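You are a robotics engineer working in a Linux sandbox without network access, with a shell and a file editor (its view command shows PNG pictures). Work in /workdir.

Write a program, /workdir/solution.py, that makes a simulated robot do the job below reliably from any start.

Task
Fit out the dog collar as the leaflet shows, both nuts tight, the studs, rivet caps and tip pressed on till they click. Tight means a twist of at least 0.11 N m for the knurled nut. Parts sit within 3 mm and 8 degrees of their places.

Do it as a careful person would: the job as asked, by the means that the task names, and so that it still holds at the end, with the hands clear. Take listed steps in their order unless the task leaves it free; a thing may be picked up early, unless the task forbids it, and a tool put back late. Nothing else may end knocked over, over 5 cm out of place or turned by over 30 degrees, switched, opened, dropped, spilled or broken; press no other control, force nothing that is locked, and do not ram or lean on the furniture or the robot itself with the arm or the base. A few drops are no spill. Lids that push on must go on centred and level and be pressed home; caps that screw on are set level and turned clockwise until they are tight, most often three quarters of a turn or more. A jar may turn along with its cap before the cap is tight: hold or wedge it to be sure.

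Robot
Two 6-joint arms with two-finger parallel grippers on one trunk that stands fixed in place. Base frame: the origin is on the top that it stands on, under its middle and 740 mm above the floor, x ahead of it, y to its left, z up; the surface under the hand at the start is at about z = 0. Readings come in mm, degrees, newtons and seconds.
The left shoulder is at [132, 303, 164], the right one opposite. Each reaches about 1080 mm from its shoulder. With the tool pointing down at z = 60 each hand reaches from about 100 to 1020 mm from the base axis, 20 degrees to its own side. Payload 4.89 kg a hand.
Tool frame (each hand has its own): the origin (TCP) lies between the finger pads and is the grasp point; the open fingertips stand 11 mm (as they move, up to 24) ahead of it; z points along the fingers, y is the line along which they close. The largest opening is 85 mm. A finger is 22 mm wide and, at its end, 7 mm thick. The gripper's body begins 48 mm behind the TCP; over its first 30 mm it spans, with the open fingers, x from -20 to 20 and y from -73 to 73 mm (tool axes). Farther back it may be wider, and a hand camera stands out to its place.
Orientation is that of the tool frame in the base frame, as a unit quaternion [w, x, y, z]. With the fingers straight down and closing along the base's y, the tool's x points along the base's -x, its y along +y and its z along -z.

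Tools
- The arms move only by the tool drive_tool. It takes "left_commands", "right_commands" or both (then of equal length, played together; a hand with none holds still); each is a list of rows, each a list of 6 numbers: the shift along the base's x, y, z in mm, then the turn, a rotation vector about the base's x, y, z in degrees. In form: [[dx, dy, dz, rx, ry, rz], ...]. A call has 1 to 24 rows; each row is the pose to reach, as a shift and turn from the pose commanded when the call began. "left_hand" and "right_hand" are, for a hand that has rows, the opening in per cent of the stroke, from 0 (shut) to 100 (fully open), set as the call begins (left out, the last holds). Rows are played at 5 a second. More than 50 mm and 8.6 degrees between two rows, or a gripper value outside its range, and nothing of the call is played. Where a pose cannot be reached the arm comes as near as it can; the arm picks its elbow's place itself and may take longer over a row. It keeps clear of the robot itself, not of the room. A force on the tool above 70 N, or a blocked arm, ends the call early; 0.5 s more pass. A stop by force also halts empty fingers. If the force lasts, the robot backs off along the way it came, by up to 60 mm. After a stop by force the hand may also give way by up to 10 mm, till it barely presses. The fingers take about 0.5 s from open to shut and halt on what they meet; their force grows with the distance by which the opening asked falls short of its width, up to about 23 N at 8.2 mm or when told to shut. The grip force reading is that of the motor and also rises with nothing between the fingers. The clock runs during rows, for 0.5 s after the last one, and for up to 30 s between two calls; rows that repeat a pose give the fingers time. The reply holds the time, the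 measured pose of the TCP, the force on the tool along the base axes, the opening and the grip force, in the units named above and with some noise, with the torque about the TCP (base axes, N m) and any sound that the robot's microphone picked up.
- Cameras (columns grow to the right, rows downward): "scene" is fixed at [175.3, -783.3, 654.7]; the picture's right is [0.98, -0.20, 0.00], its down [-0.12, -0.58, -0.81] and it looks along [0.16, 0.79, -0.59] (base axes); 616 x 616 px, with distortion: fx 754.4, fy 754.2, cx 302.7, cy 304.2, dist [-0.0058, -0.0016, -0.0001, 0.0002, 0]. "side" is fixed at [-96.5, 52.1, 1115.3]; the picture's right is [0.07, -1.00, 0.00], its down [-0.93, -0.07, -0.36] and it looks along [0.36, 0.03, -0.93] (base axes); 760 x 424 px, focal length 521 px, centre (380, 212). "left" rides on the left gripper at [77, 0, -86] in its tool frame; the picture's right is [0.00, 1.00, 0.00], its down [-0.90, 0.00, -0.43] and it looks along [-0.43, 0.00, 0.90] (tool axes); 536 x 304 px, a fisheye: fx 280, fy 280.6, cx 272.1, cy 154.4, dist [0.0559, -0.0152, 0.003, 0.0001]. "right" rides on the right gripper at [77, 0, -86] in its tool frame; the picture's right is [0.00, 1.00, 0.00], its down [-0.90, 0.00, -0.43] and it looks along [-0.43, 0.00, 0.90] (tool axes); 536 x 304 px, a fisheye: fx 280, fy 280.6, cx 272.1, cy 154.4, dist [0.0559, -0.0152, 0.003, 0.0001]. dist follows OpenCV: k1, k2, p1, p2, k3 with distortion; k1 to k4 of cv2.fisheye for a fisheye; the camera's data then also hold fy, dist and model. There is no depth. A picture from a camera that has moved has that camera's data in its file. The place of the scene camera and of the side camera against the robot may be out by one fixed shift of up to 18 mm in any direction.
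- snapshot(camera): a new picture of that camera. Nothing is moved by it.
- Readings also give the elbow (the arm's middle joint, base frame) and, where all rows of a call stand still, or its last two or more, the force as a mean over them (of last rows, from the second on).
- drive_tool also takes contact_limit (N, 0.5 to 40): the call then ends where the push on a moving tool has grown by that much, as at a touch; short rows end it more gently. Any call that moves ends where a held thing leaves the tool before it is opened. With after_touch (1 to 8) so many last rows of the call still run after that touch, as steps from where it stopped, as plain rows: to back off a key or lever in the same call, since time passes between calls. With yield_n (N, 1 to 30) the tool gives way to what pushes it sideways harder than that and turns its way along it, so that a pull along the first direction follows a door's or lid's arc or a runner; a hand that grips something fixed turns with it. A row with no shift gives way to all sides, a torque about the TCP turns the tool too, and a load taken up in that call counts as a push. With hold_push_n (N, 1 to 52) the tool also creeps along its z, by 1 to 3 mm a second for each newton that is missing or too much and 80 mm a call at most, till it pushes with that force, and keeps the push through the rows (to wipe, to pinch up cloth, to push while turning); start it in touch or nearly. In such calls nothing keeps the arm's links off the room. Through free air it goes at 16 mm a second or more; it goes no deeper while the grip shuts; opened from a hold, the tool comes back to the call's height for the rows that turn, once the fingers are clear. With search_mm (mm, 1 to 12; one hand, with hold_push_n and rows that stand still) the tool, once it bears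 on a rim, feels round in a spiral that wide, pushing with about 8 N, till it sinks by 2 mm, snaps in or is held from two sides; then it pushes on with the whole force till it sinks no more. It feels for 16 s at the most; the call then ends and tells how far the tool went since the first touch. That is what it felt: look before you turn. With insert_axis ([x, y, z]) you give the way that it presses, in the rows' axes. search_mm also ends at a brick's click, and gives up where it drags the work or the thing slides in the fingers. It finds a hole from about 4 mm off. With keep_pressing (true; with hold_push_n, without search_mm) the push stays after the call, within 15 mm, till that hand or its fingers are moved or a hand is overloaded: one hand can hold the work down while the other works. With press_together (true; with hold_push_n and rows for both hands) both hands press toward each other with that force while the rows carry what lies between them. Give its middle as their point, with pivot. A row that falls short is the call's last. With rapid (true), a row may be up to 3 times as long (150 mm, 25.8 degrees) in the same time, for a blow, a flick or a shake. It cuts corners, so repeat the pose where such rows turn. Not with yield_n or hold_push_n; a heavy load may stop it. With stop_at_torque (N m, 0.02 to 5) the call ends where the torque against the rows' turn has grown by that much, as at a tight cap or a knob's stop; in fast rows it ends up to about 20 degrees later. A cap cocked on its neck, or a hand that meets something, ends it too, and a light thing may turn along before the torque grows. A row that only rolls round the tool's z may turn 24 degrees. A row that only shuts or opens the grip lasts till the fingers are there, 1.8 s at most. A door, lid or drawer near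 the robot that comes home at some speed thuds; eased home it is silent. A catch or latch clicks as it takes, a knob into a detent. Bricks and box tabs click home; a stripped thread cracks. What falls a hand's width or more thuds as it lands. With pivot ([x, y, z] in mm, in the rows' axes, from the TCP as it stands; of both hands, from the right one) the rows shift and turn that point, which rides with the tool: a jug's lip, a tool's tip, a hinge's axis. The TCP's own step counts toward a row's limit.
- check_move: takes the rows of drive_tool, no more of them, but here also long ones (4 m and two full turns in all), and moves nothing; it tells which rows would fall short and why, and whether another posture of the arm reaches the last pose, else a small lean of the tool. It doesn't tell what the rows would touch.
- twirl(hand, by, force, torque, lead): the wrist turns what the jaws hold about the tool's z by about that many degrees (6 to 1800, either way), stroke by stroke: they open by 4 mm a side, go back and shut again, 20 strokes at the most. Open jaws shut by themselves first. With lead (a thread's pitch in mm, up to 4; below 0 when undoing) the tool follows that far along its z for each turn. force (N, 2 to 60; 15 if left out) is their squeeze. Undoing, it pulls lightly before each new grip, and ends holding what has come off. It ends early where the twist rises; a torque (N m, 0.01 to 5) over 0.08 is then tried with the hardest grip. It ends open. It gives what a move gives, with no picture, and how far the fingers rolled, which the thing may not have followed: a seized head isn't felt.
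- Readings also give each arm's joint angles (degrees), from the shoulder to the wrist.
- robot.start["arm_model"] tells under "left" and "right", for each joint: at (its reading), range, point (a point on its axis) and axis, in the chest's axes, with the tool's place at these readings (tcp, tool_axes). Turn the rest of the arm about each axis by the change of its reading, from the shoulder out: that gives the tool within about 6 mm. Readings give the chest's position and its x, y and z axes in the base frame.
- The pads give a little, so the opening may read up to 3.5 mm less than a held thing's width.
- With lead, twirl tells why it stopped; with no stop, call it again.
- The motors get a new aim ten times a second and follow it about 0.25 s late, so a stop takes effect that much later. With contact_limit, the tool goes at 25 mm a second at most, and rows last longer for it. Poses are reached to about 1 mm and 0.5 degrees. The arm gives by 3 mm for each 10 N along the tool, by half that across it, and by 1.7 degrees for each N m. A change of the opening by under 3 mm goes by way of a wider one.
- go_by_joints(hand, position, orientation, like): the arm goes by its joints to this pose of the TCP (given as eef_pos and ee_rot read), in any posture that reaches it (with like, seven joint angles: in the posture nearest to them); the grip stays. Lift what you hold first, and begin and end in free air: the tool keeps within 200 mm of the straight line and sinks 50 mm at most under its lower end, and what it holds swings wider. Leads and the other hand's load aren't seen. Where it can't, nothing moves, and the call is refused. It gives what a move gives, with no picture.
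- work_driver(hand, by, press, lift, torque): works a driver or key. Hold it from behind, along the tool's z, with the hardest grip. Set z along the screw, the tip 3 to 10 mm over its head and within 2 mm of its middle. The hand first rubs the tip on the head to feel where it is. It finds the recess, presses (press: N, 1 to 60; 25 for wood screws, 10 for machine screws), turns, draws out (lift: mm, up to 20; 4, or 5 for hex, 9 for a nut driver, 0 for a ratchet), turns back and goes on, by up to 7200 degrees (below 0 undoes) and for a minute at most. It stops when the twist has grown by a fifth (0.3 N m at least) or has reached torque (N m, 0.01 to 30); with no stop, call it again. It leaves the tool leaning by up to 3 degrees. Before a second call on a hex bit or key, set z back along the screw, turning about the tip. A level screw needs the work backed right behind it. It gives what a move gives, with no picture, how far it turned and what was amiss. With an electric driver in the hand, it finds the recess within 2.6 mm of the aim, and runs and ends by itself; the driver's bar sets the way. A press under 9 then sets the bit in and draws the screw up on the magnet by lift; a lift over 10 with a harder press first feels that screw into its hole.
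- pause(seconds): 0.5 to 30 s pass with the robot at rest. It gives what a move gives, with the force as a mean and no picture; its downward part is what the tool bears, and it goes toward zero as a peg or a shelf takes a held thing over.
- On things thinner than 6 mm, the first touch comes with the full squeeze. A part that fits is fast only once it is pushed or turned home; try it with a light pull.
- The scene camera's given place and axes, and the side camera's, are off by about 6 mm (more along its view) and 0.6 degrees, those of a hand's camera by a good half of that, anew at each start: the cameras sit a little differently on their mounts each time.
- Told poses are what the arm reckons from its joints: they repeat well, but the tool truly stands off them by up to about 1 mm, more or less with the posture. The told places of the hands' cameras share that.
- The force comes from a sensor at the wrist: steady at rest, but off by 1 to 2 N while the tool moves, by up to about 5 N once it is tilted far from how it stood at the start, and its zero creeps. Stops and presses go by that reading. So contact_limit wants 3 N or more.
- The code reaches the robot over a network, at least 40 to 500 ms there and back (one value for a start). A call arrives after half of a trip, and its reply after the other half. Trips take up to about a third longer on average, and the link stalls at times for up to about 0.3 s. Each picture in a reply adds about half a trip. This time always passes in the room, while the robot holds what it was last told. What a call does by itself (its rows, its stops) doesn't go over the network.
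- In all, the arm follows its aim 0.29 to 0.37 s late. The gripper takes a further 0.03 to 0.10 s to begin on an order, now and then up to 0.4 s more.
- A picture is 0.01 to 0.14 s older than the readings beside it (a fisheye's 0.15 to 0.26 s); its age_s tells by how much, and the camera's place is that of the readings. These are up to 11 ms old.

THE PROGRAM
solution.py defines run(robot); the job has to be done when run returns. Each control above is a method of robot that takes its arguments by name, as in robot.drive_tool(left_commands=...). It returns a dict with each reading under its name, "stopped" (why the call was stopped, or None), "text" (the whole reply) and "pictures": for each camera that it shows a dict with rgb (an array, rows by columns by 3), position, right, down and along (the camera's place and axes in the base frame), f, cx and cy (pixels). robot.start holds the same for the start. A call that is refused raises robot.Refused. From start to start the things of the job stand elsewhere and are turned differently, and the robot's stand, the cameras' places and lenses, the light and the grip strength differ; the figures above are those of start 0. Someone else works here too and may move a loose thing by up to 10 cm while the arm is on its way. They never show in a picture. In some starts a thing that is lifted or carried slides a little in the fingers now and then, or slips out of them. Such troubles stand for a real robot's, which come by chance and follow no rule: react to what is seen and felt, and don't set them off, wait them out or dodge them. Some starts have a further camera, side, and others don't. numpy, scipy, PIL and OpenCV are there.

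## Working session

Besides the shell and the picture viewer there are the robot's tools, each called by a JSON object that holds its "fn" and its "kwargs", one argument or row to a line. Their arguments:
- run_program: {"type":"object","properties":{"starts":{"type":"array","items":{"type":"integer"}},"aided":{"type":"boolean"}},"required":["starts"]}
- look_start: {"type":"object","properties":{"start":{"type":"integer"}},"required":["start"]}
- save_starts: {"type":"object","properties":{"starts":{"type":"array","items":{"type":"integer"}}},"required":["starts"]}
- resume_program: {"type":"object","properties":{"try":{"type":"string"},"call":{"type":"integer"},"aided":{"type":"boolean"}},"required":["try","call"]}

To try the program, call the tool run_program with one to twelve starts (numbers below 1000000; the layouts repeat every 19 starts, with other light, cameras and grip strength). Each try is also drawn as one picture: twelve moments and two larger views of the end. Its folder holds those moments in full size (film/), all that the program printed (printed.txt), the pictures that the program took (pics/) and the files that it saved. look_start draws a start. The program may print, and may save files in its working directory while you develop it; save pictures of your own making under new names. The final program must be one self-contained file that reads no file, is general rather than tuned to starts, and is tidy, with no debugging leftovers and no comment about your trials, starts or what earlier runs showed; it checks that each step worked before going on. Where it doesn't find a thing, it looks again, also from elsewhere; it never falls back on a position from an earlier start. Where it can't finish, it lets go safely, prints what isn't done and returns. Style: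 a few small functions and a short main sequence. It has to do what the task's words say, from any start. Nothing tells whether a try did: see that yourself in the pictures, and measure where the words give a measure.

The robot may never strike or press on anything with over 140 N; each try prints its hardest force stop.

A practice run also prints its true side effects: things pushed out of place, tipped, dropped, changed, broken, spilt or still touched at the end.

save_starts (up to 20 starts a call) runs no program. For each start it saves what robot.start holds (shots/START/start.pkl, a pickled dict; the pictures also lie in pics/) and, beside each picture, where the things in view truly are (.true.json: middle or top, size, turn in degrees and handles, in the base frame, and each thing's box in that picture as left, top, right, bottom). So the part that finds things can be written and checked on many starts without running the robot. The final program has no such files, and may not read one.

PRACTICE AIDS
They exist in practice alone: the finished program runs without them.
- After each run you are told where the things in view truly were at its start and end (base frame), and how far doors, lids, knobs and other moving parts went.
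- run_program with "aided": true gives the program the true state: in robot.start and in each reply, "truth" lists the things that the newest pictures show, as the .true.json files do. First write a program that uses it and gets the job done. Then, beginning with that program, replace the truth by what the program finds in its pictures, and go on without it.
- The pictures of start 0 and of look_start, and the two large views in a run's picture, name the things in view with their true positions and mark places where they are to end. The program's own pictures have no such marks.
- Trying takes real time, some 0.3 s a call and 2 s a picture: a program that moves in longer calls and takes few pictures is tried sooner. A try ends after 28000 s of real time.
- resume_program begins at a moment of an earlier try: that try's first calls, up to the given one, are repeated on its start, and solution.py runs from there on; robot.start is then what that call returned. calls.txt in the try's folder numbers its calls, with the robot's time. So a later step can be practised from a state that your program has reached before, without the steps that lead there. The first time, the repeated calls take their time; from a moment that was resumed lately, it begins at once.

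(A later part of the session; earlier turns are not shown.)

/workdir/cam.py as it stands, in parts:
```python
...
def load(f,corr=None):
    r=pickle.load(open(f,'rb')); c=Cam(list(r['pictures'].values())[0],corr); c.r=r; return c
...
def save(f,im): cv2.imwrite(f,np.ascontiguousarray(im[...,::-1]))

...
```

View /workdir/v/tip.png

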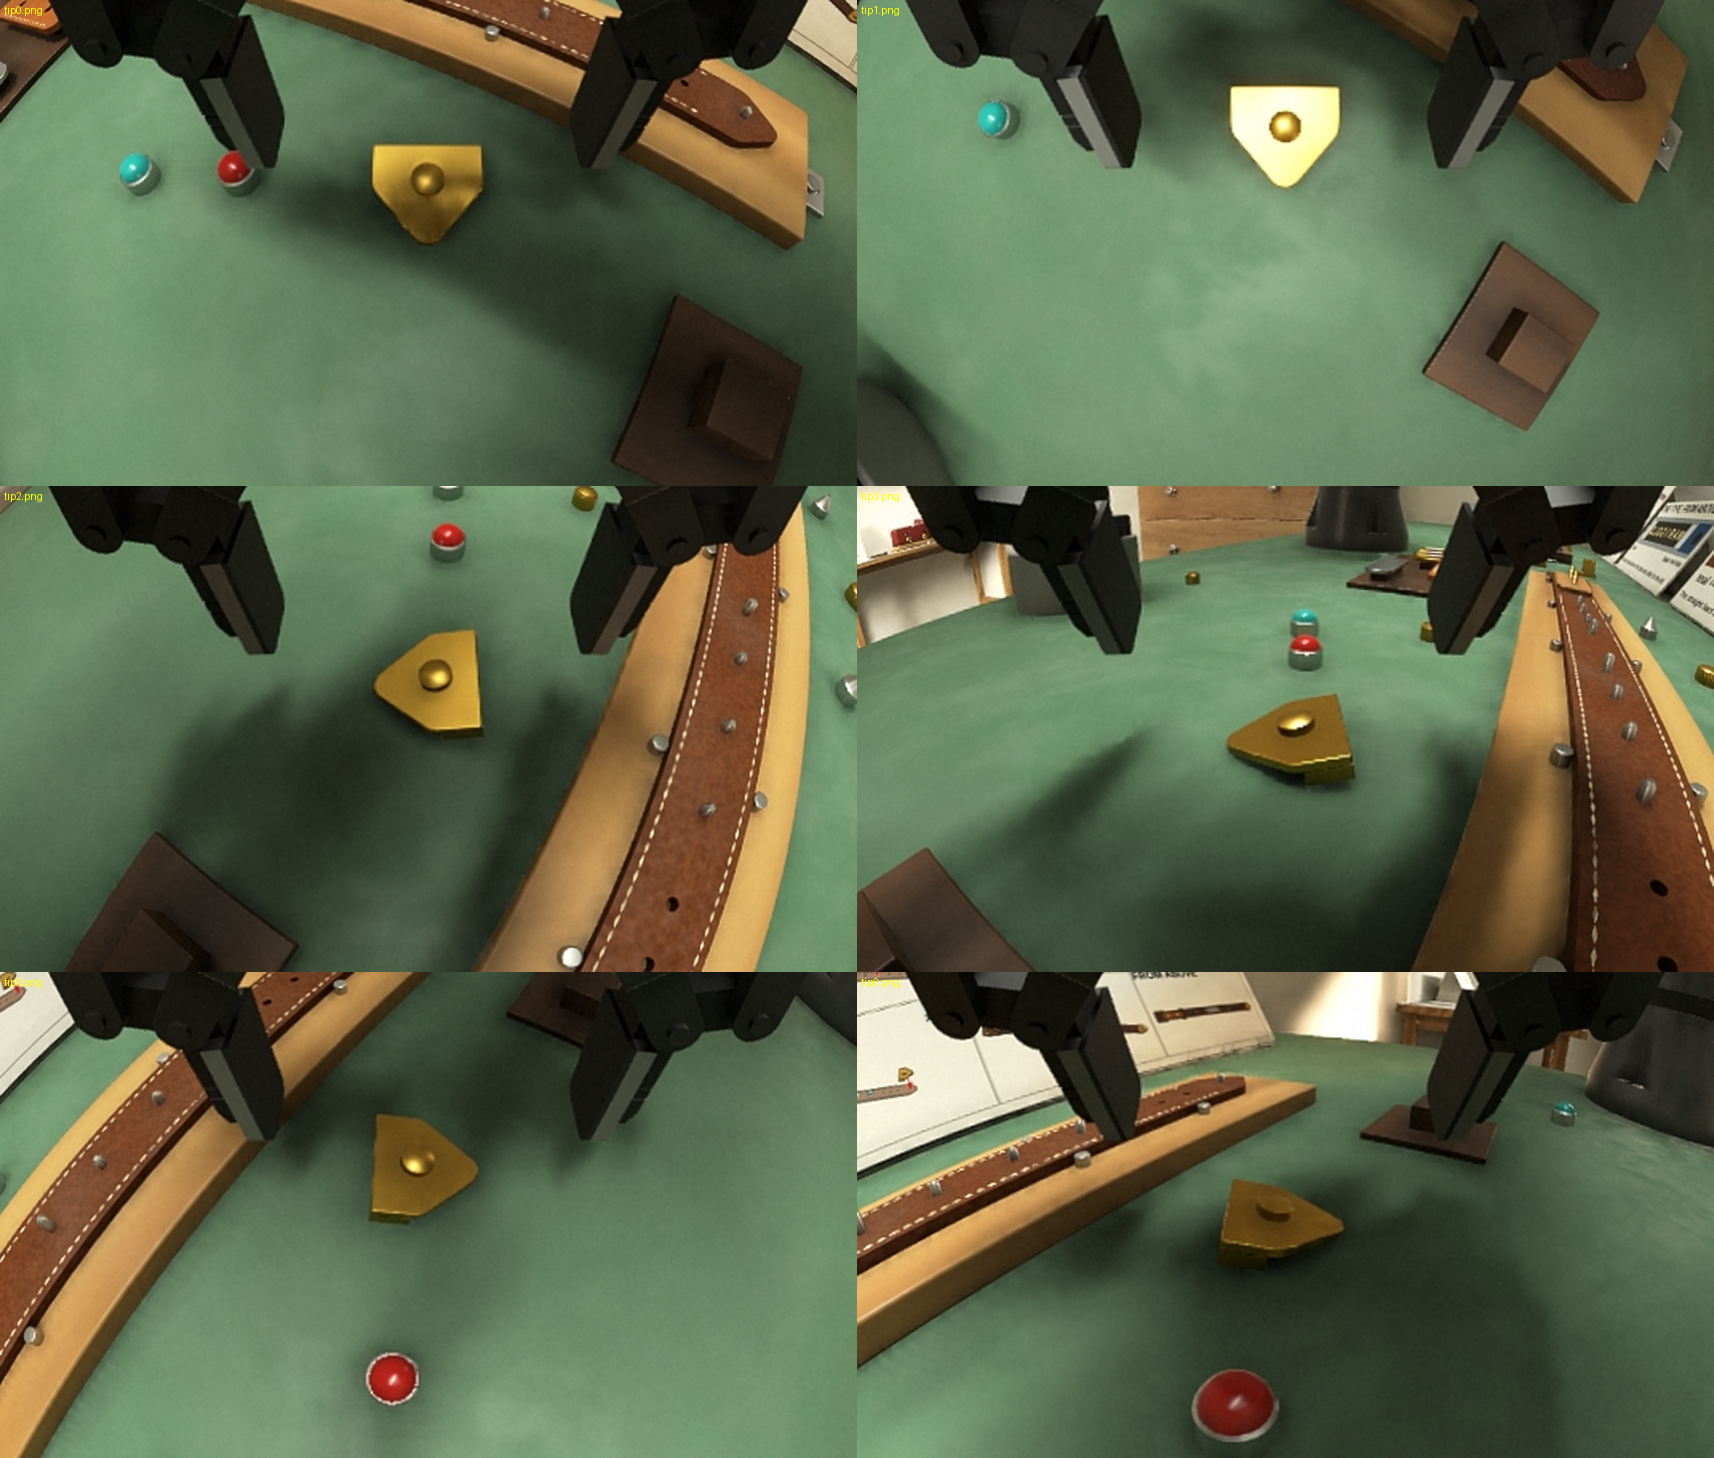

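View /workdir/v/tip2.png

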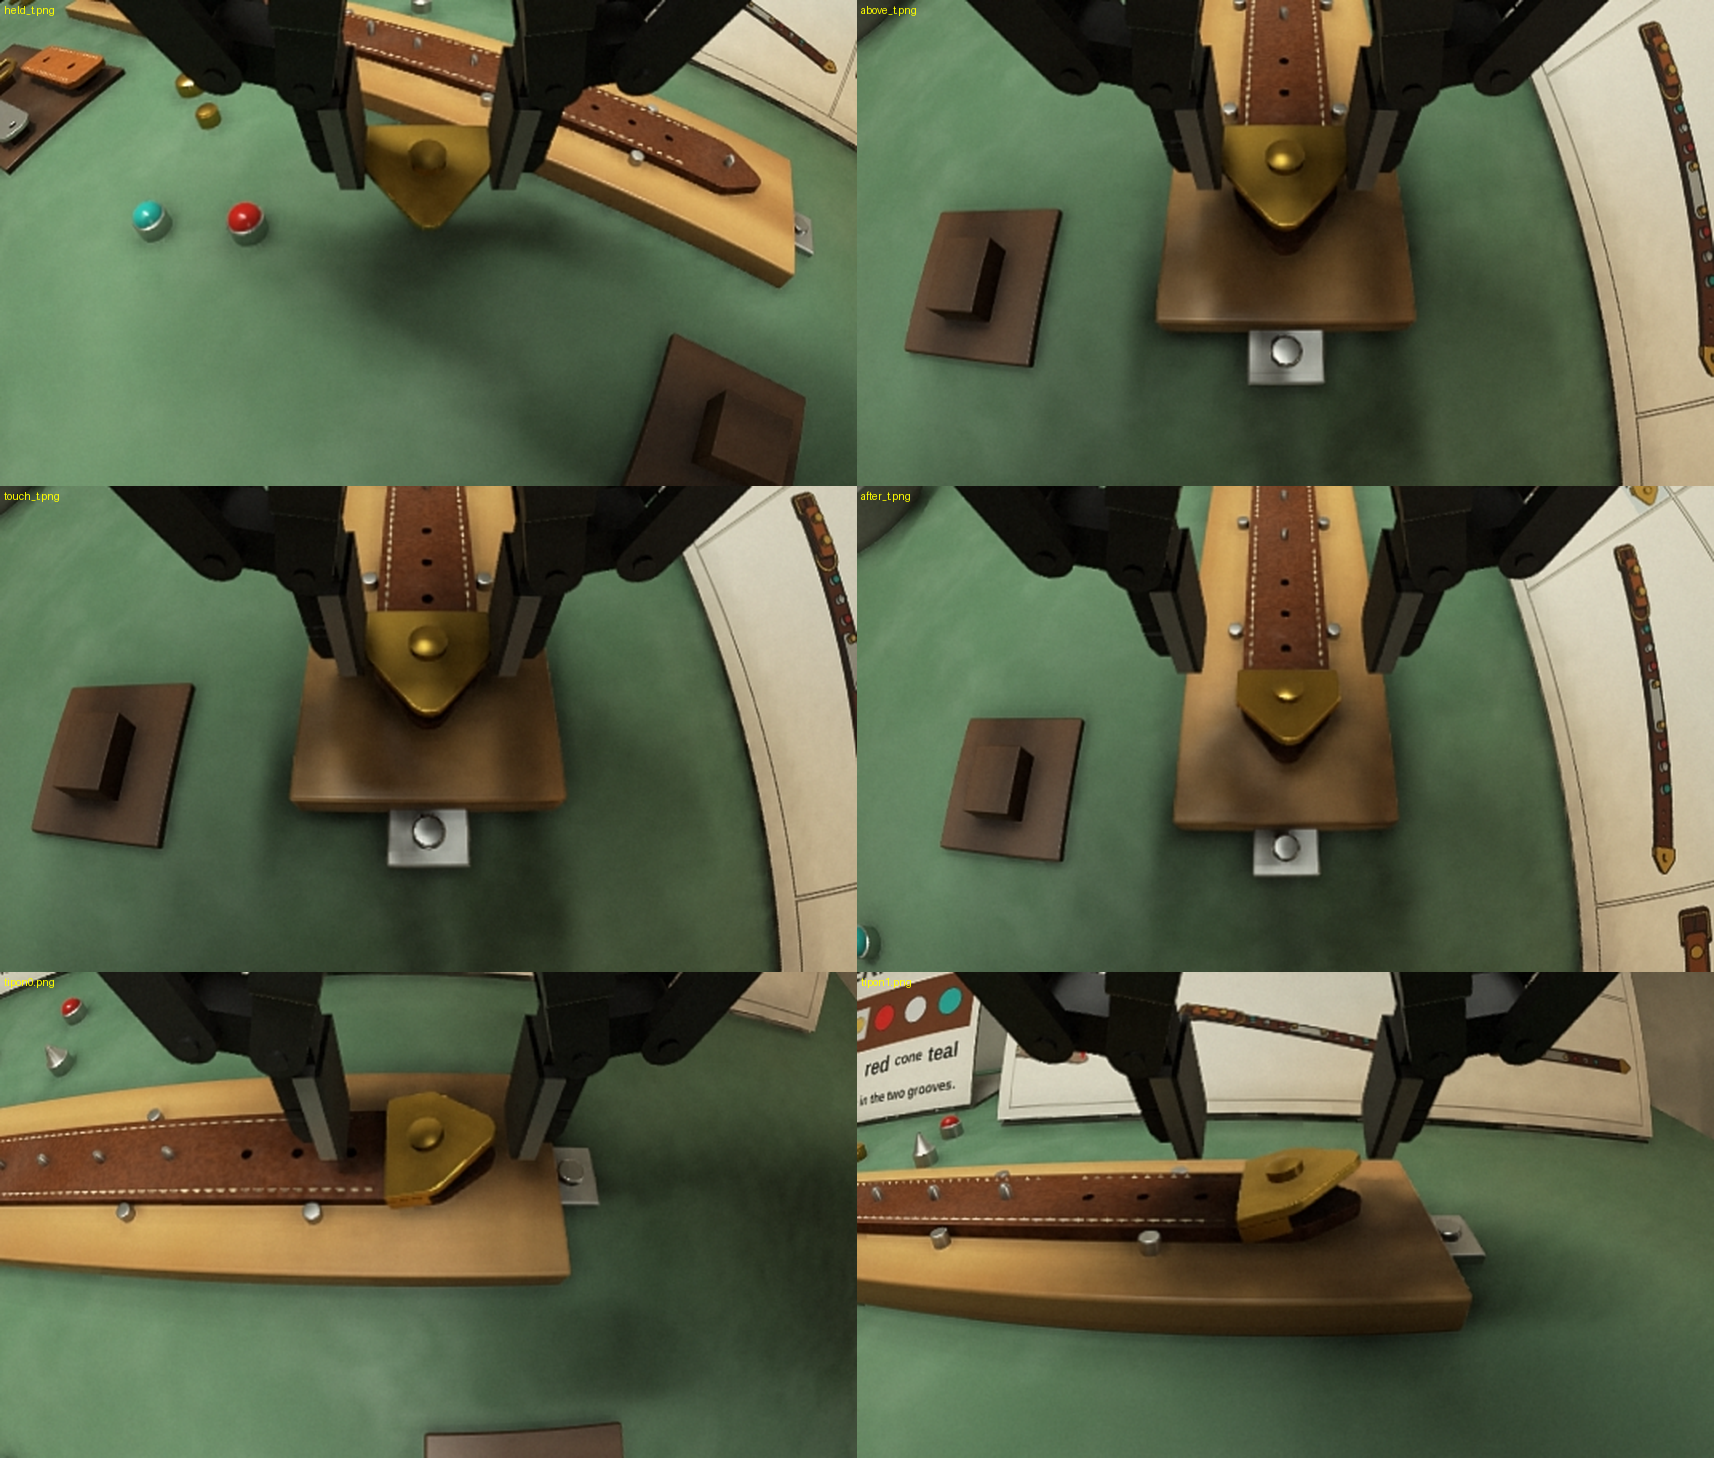

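View /workdir/start0/pics/000_scene.png

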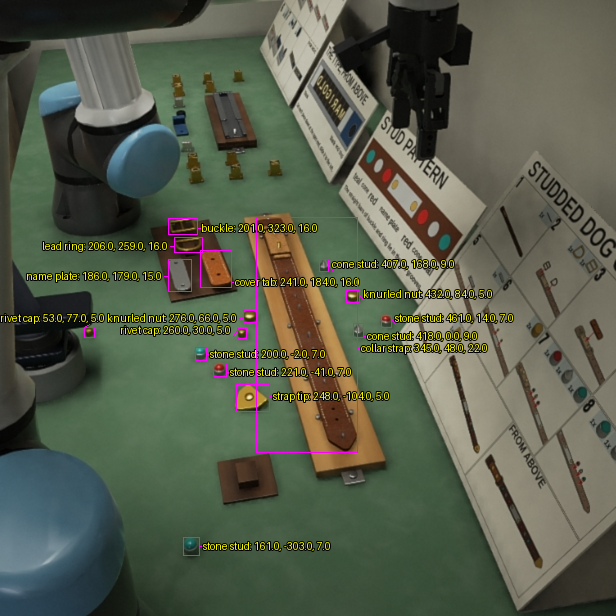

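```bash
cd /workdir && ls shots/0 shots/0/pics; python - <<'E'
import json,glob,pickle,numpy as np
for s in range(19):
    T={}
    for f in glob.glob(f'shots/{s}/pics/*.true.json'):
        j=json.load(open(f))
        L=j if isinstance(j,list) else j.get('things',j)
        for t in L:
            T[(t['name'],tuple(t['centre']))]=t
    st=pickle.load(open(f'shots/{s}/start.pkl','rb'))
    o=[]
    for (n,c),t in sorted(T.items()):
        o.append(f"{n.split()[0][:5]}({c[0]:.0f},{c[1]:.0f}"+(f",{t['yaw']:.0f})" if n.split()[0] in('strap','collar','buckle','parts') else ')'))
    print(s,np.round(st['left_eef_pos']),np.round(st['right_eef_pos']),' '.join(o))
E
```

```text
shots/0:
pics
start.pkl

shots/0/pics:
000_left.json
000_left.png
000_left.true.json
000_right.json
000_right.png
000_right.true.json
000_scene.json
000_scene.png
000_scene.true.json
000_side.json
000_side.png
000_side.true.json
0 [502. 535. 347.] [474.   8. 286.] buckl(201,323,-85) colla(345,48,-90) cone(407,168) cone(418,0) cover(241,184) knurl(276,66) knurl(432,84) lead(206,259) name(186,179) rivet(53,77) rivet(260,30) stone(161,-303) stone(200,-2) stone(221,-41) stone(461,14) strap(248,-104,-149)
1 [572. 337. 286.] [ 582. -200.  324.] buckl(178,252,-83) cone(152,-292) cone(183,-62) cover(222,114) knurl(280,38) knurl(409,20) lead(185,188) leafl(533,-274) name(167,107) rivet(434,192) rivet(467,152) stone(227,-139) stone(277,-6) stone(397,-81) stone(467,19) strap(262,-320,1)
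2 [682. 360. 282.] [ 600. -307.  339.] buckl(280,205,-105) cone(253,-55) cone(255,-124) cover(269,61) knurl(311,-66) knurl(516,44) lead(263,143) leafl(567,-381) name(215,75) rivet(317,-139) rivet(495,-77) stone(171,-360) stone(220,-31) stone(296,-430) stone(497,-10) strap(323,-37,-149)
3 [624. 409. 334.] [553. -93. 291.] buckl(275,302,-90) cone(184,64) cone(340,-336) cover(303,160) knurl(310,52) knurl(472,63) lead(275,238) leafl(581,-283) name(247,160) rivet(112,-34) rivet(169,354) stone(219,74) stone(273,-139) stone(449,-25) stone(487,-2) strap(174,-238,64)
4 [650. 249. 283.] [ 607. -296.  255.] buckl(260,152,-89) cone(137,-148) cone(140,-202) cover(291,11) knurl(440,215) knurl(482,176) lead(261,88) leafl(615,-460) name(235,10) rivet(231,-286) rivet(464,14) stone(195,-432) stone(226,-173) stone(232,-216) stone(486,-177) strap(279,-134,96)
5 [423. 564. 327.] [474.  30. 260.] buckl(186,289,-90) cone(35,99) cone(361,26) cover(215,147) knurl(105,259) knurl(164,-65) lead(187,225) name(159,147) patte(506,193) rivet(26,-94) rivet(214,-50) stone(59,279) stone(99,221) stone(108,34) stone(385,131) strap(76,-66,-143)
6 [475. -22. 278.] [ 204. -784.  266.] buckl(257,20,-89) cone(274,-214) cone(282,-330) cover(287,-122) knurl(370,152) knurl(460,109) lead(258,-45) name(231,-123) patte(646,-139) rivet(183,-415) rivet(342,-71) stone(217,-344) stone(232,-275) stone(264,-456) stone(295,-602) strap(171,-514,-41)
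7 [539. 156. 329.] [ 686. -345.  245.] buckl(265,78,-110) cone(451,-170) cone(531,-196) cover(242,-64) knurl(369,181) knurl(506,-18) lead(243,18) leafl(596,-462) name(190,-45) rivet(191,-207) rivet(484,102) stone(188,-453) stone(296,-169) stone(481,-113) stone(495,-177) strap(270,-223,-156)
8 [360. 528. 252.] [386.  39. 346.] buckl(183,302,-90) cone(116,-90) cone(405,181) cover(210,160) knurl(220,367) knurl(393,292) lead(183,238) lette(340,510) name(154,161) rivet(49,220) rivet(365,103) stone(80,104) stone(124,61) stone(172,-159) stone(397,-10) strap(416,11,36)
9 [622. 483. 336.] [467. -87. 352.] buckl(270,286,-89) cone(174,-70) cone(414,-324) cover(299,145) knurl(155,218) knurl(473,276) lead(271,222) name(243,144) patte(594,620) rivet(343,45) rivet(349,186) stone(197,-273) stone(228,2) stone(523,132) stone(527,45) strap(144,-226,162)
10 [549. 113. 283.] [ 623. -398.  320.] buckl(244,197,-77) cone(257,-254) cone(302,-151) cover(303,65) knurl(446,282) knurl(471,-62) lead(258,135) leafl(602,-353) name(248,53) rivet(301,-197) rivet(509,-55) stone(126,-162) stone(142,97) stone(161,-96) stone(333,-93) strap(274,-51,138)
11 [577. 371. 276.] [ 551. -102.  319.] buckl(244,258,-87) cone(276,-151) cone(278,-89) cover(279,118) knurl(336,77) knurl(501,173) lead(247,194) name(223,115) patte(594,570) rivet(297,-23) rivet(467,-131) stone(100,-167) stone(190,-336) stone(207,-233) stone(242,-83) strap(256,-197,87)
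12 [528. 188. 328.] [ 562. -224.  251.] buckl(171,179,-67) cone(162,-198) cone(363,-323) cover(252,60) knurl(251,296) knurl(492,181) lead(196,120) leafl(618,-333) name(200,38) rivet(286,-74) rivet(478,-44) stone(271,-116) stone(324,2) stone(467,-264) stone(478,16) strap(174,-74,-175)
13 [414. 534. 264.] [475.   3. 262.] buckl(161,285,-95) cone(59,147) cone(403,36) cover(176,141) knurl(353,84) knurl(382,202) lead(155,221) name(120,147) patte(494,620) rivet(227,408) rivet(392,293) stone(83,-19) stone(166,29) stone(183,-84) stone(403,112) strap(190,-24,-20)
14 [595. 256. 328.] [ 524. -201.  255.] buckl(205,144,-121) cone(274,-107) cone(421,-45) cover(154,8) knurl(405,115) knurl(448,97) lead(171,89) leafl(535,-313) name(107,37) rivet(128,-196) rivet(210,-123) stone(13,-117) stone(198,-89) stone(249,-162) stone(410,5) strap(329,-388,48)
15 [571. 178. 297.] [ 558. -252.  306.] buckl(277,79,-89) cone(156,-46) cone(244,-226) cover(307,-62) knurl(254,190) knurl(407,201) lead(278,15) leafl(582,-478) name(251,-63) rivet(136,-147) rivet(196,62) stone(177,-403) stone(222,-273) stone(293,-215) stone(298,-360) strap(111,-301,-106)
16 [665. 241. 252.] [ 523. -202.  281.] buckl(270,222,-90) cone(253,-257) cone(521,80) cover(298,80) knurl(480,6) knurl(492,-124) lead(270,158) leafl(623,-309) name(242,80) rivet(114,66) rivet(474,80) stone(134,-127) stone(177,-106) stone(237,-86) stone(480,-196) strap(322,-388,73)
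17 [457. 326. 348.] [ 547. -124.  300.] buckl(275,202,-90) cone(152,86) cone(221,-206) cover(303,60) knurl(472,184) knurl(506,239) lead(275,138) name(247,60) patte(610,62) rivet(273,-173) rivet(463,46) stone(134,-57) stone(297,-263) stone(307,-37) stone(481,112) strap(296,-88,-16)
18 [494. 527. 285.] [474. -17. 260.] buckl(185,363,-97) cone(198,-100) cone(223,-327) cover(197,219) knurl(80,234) knurl(147,132) lead(178,299) leafl(518,-184) name(141,225) rivet(73,135) rivet(191,58) stone(112,-183) stone(219,10) stone(257,-283) stone(414,118) strap(164,16,93)
```

```bash
cd /workdir && ls v; python - <<'E'
import pickle,numpy as np
st=pickle.load(open('shots/0/start.pkl','rb'))
print(st.keys()); 
import pprint; pprint.pprint(st['arm_model'],width=200)
print({k:v for k,v in st['pictures']['right'].items() if k!='rgb'})
E
cat ba.py
```

```text
a.png
b.png
c.png
side0.png
side1.png
side2.png
tip.png
tip2.png
dict_keys(['stopped', 'text', 'clock', 'left_eef_pos', 'left_ee_rot', 'left_force', 'left_moment', 'left_width', 'left_grasp_force', 'left_joint angles', 'left_elbow', 'right_eef_pos', 'right_ee_rot', 'right_force', 'right_moment', 'right_width', 'right_grasp_force', 'right_joint angles', 'right_elbow', 'chest position', 'chest axes', 'pictures', 'arm_model'])
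{'left': {'at': [-31.64, -7.47, 0.0, 96.91, 89.43, 90.02, -31.79],
          'axis': [[0.0, 0.0, -1.0], [-0.5245, 0.8514, 0.0], [0.0, 0.0, 0.0], [-0.5245, 0.8514, 0.0], [0.5245, -0.8514, 0.0], [0.8514, 0.5245, -0.0002], [0.0003, -0.0002, 1.0]],
          'point': [[60.0, 420.0, 0.0], [132.4, 302.5, 0.0], [132.4, 302.5, 0.0], [16.6, 385.0, 421.4], [350.3, 590.7, 425.3], [417.0, 482.5, 425.3], [502.1, 535.0, 325.3]],
          'range': [[-170.0, 170.0], [-95.0, 112.0], [0.0, 0.0], [2.0, 164.0], [-66.0, 273.0], [-170.0, 170.0], [-175.0, 175.0]],
          'slides': [False, False, False, False, False, False, False],
          'tcp': [502.0, 535.0, 183.2],
          'tool_axes': [[-1.0, 0.0026, 0.0003], [0.0026, 1.0, 0.0002], [-0.0003, 0.0002, -1.0]]},
 'right': {'at': [32.92, 12.52, 0.0, 84.99, 97.49, 89.98, 32.89],
           'axis': [[0.0, 0.0, 1.0], [-0.5435, 0.8394, 0.0], [0.0, 0.0, 0.0], [-0.5435, 0.8394, 0.0], [0.5435, -0.8394, 0.0], [-0.8394, -0.5435, 0.0003], [-0.0004, 0.0002, -1.0]],
           'point': [[60.0, -420.0, 0.0], [-15.0, -304.2, 0.0], [-15.0, -304.2, 0.0], [133.5, -364.1, 414.9], [459.8, -152.9, 363.7], [390.7, -46.3, 363.7], [474.6, 8.1, 263.7]],
           'range': [[-170.0, 170.0], [-95.0, 112.0], [0.0, 0.0], [2.0, 164.0], [-66.0, 273.0], [-170.0, 170.0], [-175.0, 175.0]],
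           'slides': [False, False, False, False, False, False, False],
           'tcp': [474.6, 8.1, 121.7],
           'tool_axes': [[-1.0, -0.0005, 0.0004], [-0.0005, 1.0, 0.0002], [-0.0004, 0.0002, -1.0]]}}
{'position': array([398.1,   8.3, 371. ]), 'right': array([4.e-04, 1.e+00, 1.e-03]), 'down': array([ 9.026e-01, -8.000e-04,  4.306e-01]), 'along': array([ 4.306e-01,  7.000e-04, -9.026e-01]), 'f': 280.0, 'cx': 272.1, 'cy': 154.4, 'fy': 280.6, 'dist': array([ 0.0559, -0.0152,  0.003 ,  0.0001]), 'model': 'fisheye', 'age_s': 0.183}
from cam import *
from scipy.optimize import least_squares
import sys,json
P0=dict(b0=-283,b1=287,bw=42,h0=-266,h1=-216,hw=22,hr=8,sw=17,s1=250,s2=266,sr=3,st=17,p0=-221,p1=-147,pw=15,pt=21,
 r0=-140,r1=-134,rw=14,k0=-233,k1=-228,kw=14,kin=3,rt=21,pinv=20.5,pinr=2.8,pint=17,pu0=-211,pu1=-79,pu2=31,pu3=140,pu4=210,pe=-269,
 ho0=186,ho1=204,ho2=222,hor=1.9,q0=-95,q1=-63,q2=-31,q3=-1,q4=63,q5=93,q6=125,q7=157,q8=250,qr=1.6,qt=22,qt2=25,qt3=22,sc0=-208,sc1=-160,scr=2,sct=33)
def model(p):
    S=[]
    S.append(('board',box(p['b0'],p['b1'],-p['bw'],p['bw'],0,12),6))
    S.append(('strap',prism(rrect(p['h0'],p['h1'],p['hw'],p['hr']),12,p['st']),2))
    S.append(('strap',prism([(-240,-p['sw']),(p['s1'],-p['sw']),(p['s2'],-p['sr']),(p['s2'],p['sr']),(p['s1'],p['sw']),(-240,p['sw'])],12,p['st']),3))
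    S.append(('pad',box(p['p0'],p['p1'],-p['pw'],p['pw'],p['st'],p['pt']),1.5))
    S.append(('rib',box(p['r0'],p['r1'],-p['rw'],p['rw'],p['st'],p['rt']),1.5))
    for g in (1,-1): S.append(('rib',box(p['k0'],p['k1'],g*p['kin'],g*p['kw'],p['st'],p['rt']),1.5))
    for u,v in [(p[f'pu{i}'],g*p['pinv']) for i in range(5) for g in (1,-1)]+[(p['pe'],0)]:
        S.append(('pin',lathe(u,v,[(p['pinr'],12),(p['pinr'],p['pint'])]),1))
    for i in range(3): S.append(('hole',lathe(p[f'ho{i}'],0,[(p['hor'],p['st'])]),.7))
    for i in range(9):
        t=p['qt2' if i in(3,4) else 'qt3' if i==8 else 'qt']
        S.append(('post',lathe(p[f'q{i}'],0,[(p['qr'],p['st']),(p['qr'],t)]),.7))
    for i in range(2): S.append(('screw',lathe(p[f'sc{i}'],0,[(p['scr'],p['pt']),(p['scr'],p['sct'])]),.7))
    return S
def frame(x): return Rot.from_euler('z',x[3],degrees=True).as_matrix(),np.r_[x[:2],x[2]]
def finger_mask(cam):
    g=cam.rgb.astype(int); dark=((g.max(2)<110)&(g.max(2)-g.min(2)<14)).astype(np.uint8); dark[:170]=0
    dark=cv2.morphologyEx(dark,cv2.MORPH_CLOSE,np.ones((5,5))); n,l=cv2.connectedComponents(dark)
    m=np.isin(l,[k for k in np.unique(l[-1]) if k]); return cv2.dilate(m.astype(np.uint8),np.ones((11,11)))>0
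if __name__=='__main__':
    d='runs/004_start0/'; ks=list(range(17))
    pics=[load(d+f's{k:02d}.pkl').r['pictures']['right'] for k in ks]
    Fs=[features(p['rgb']) for p in pics]; masks=[finger_mask(Cam(p)) for p in pics]
    names=list(P0); x0=np.r_[np.zeros(6),345,48,0,-90,[P0[n] for n in names],np.zeros(3*len(ks))]; x0[1]=0
    xp,_=pickle.load(open('ba.pkl','rb')); x0[:10+len(names)]=xp[:10+len(names)]
    for k,v in dict(pw=14.6,bw=40,st=17,rw=14,kw=14,kin=3,r0=-141,r1=-135.5,k0=-231,k1=-225.5,pt=21.5,qt=22,qt2=25,qt3=22).items(): x0[10+names.index(k)]=v
    x=x0.copy(); N=len(names)
    prior=np.r_[[5]*3,[.5]*3,3,3,1.,1,[3]*N,[.3]*(3*len(ks))]
    for it,rng in enumerate([2,2,2,2,2,2,2,2]):
        p=dict(zip(names,x[10:])); S=model(p); R,t=frame(x[6:10]); obs=[]
        off0=np.cumsum([0]+[len(s[1]) for s in S])
        for vi,pic in enumerate(pics):
            cam=Cam(pic,x[:6]); cam.C=cam.C+x[10+N+3*vi:13+N+3*vi]; C=(cam.C-t)@R
            H=[hull_samples(C,V,sp) for _,V,sp in S]; I=[];J=[];L=[];K=[]
            for si,((nm,V,sp),(i,j,l,poly)) in enumerate(zip(S,H)):
                if it<0 and nm in('post','screw','hole','rib'): continue
                P=V[i]*(1-l)+V[j]*l; q=flat(C,P); ok=np.ones(len(P),bool)
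                for sj,(nm2,V2,_) in enumerate(S):
                    if sj==si or nm2=='board': continue
                    if nm2=='strap' and nm not in('strap','board','pin'): continue
                    if nm2=='pad' and nm=='screw': continue
                    ok&=~inside(q,H[sj][3],.3)
                I+=list(i[ok]+off0[si]);J+=list(j[ok]+off0[si]);L+=list(l[ok]);K+=[nm]*ok.sum()
            I,J,L,K=map(np.array,(I,J,L,K)); A=np.vstack([s[1] for s in S])@R.T+t
            P=A[I]*(1-L)+A[J]*L; T=A[J]-A[I]; T/=np.linalg.norm(T,axis=1,keepdims=True)
            uv=cam.project(P); tn=cam.project(P+.1*T)-uv; sc=np.linalg.norm(tn,axis=1); tn/=sc[:,None]; n=np.c_[tn[:,1],-tn[:,0]]
            ok=(uv>8).all(1)&(uv<[528,296]).all(1)&(np.linalg.norm(P-cam.C,axis=1)<230)
            ok[ok]&=~masks[vi][uv[ok,1].astype(int),uv[ok,0].astype(int)]
            I,J,L,K,uv,n=I[ok],J[ok],L[ok],K[ok],uv[ok],n[ok]
            off,g=find_edges(Fs[vi],uv,n,rng); w=np.clip(g/1.5,0,1)
            obs.append((I,J,L,uv+off[:,None]*n,n,w,K,uv))
        def res(x):
            p=dict(zip(names,x[10:])); R,t=frame(x[6:10]); A=np.vstack([s[1] for s in model(p)])@R.T+t; out=[]
            for vi,(pic,(I,J,L,tg,n,w,K,_)) in enumerate(zip(pics,obs)):
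                cam=Cam(pic,x[:6]); cam.C=cam.C+x[10+N+3*vi:13+N+3*vi]
                out.append(((cam.project(A[I]*(1-L)+A[J]*L)-tg)*n).sum(1))
            return np.concatenate(out)
        w=np.concatenate([o[5] for o in obs]); r0=res(x); Jm=np.array([(res(x+e*1e-3)-r0)/1e-3 for e in np.eye(len(x))]).T
        dx=np.zeros(len(x))
        for _ in range(8):
            r=r0+Jm@dx; ww=w/(1+(r/(rng/4))**2)*.5
            dx=np.linalg.solve(Jm.T@(Jm*ww[:,None])+np.diag(1/prior**2),-Jm.T@(ww*r0)+(x0-x)/prior**2)
        x+=dx; print(it,len(r),np.median(np.abs(r)).round(3),x[:10].round(2))
    K=np.concatenate([o[6] for o in obs]); print({k:round(float(np.median(np.abs(r[K==k]))),2) for k in set(K)})
    print({n:round(float(v),2) for n,v in zip(names,x[10:])}); print(x[10+N:].reshape(-1,3).round(2).tolist())
    pickle.dump((x,names),open('ba2.pkl','wb'))
    ims=[]
    for vi,sl in ((14,np.s_[470:900,600:2000]),(15,np.s_[500:950,600:2000]),(16,np.s_[100:1500,1100:1600])):
        cam=Cam(pics[vi]); im=overlay(cam,obs[vi][7],5,(0,255,255))[::-1,::-1][sl]; ims.append(im if vi!=16 else np.rot90(im))
    save('v/a.png',np.vstack(ims))
```

```bash
cd /workdir && python - <<'E'
import glob,os
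from PIL import Image,ImageDraw
fs=[f'shots/{s}/pics/000_side.png' for s in range(19) if os.path.exists(f'shots/{s}/pics/000_side.png')]
print(fs)
W=Image.new('RGB',(760*2,424*4))
for i,f in enumerate(fs[:8]):
    im=Image.open(f).convert('RGB'); ImageDraw.Draw(im).text((4,4),f,fill='yellow'); W.paste(im,((i%2)*760,(i//2)*424))
W.save('v/a.png')
E
```

```text
['shots/0/pics/000_side.png', 'shots/1/pics/000_side.png', 'shots/2/pics/000_side.png', 'shots/3/pics/000_side.png', 'shots/4/pics/000_side.png', 'shots/5/pics/000_side.png', 'shots/6/pics/000_side.png', 'shots/7/pics/000_side.png', 'shots/8/pics/000_side.png', 'shots/9/pics/000_side.png', 'shots/10/pics/000_side.png', 'shots/11/pics/000_side.png', 'shots/12/pics/000_side.png', 'shots/13/pics/000_side.png', 'shots/14/pics/000_side.png', 'shots/15/pics/000_side.png', 'shots/16/pics/000_side.png', 'shots/17/pics/000_side.png', 'shots/18/pics/000_side.png']
```

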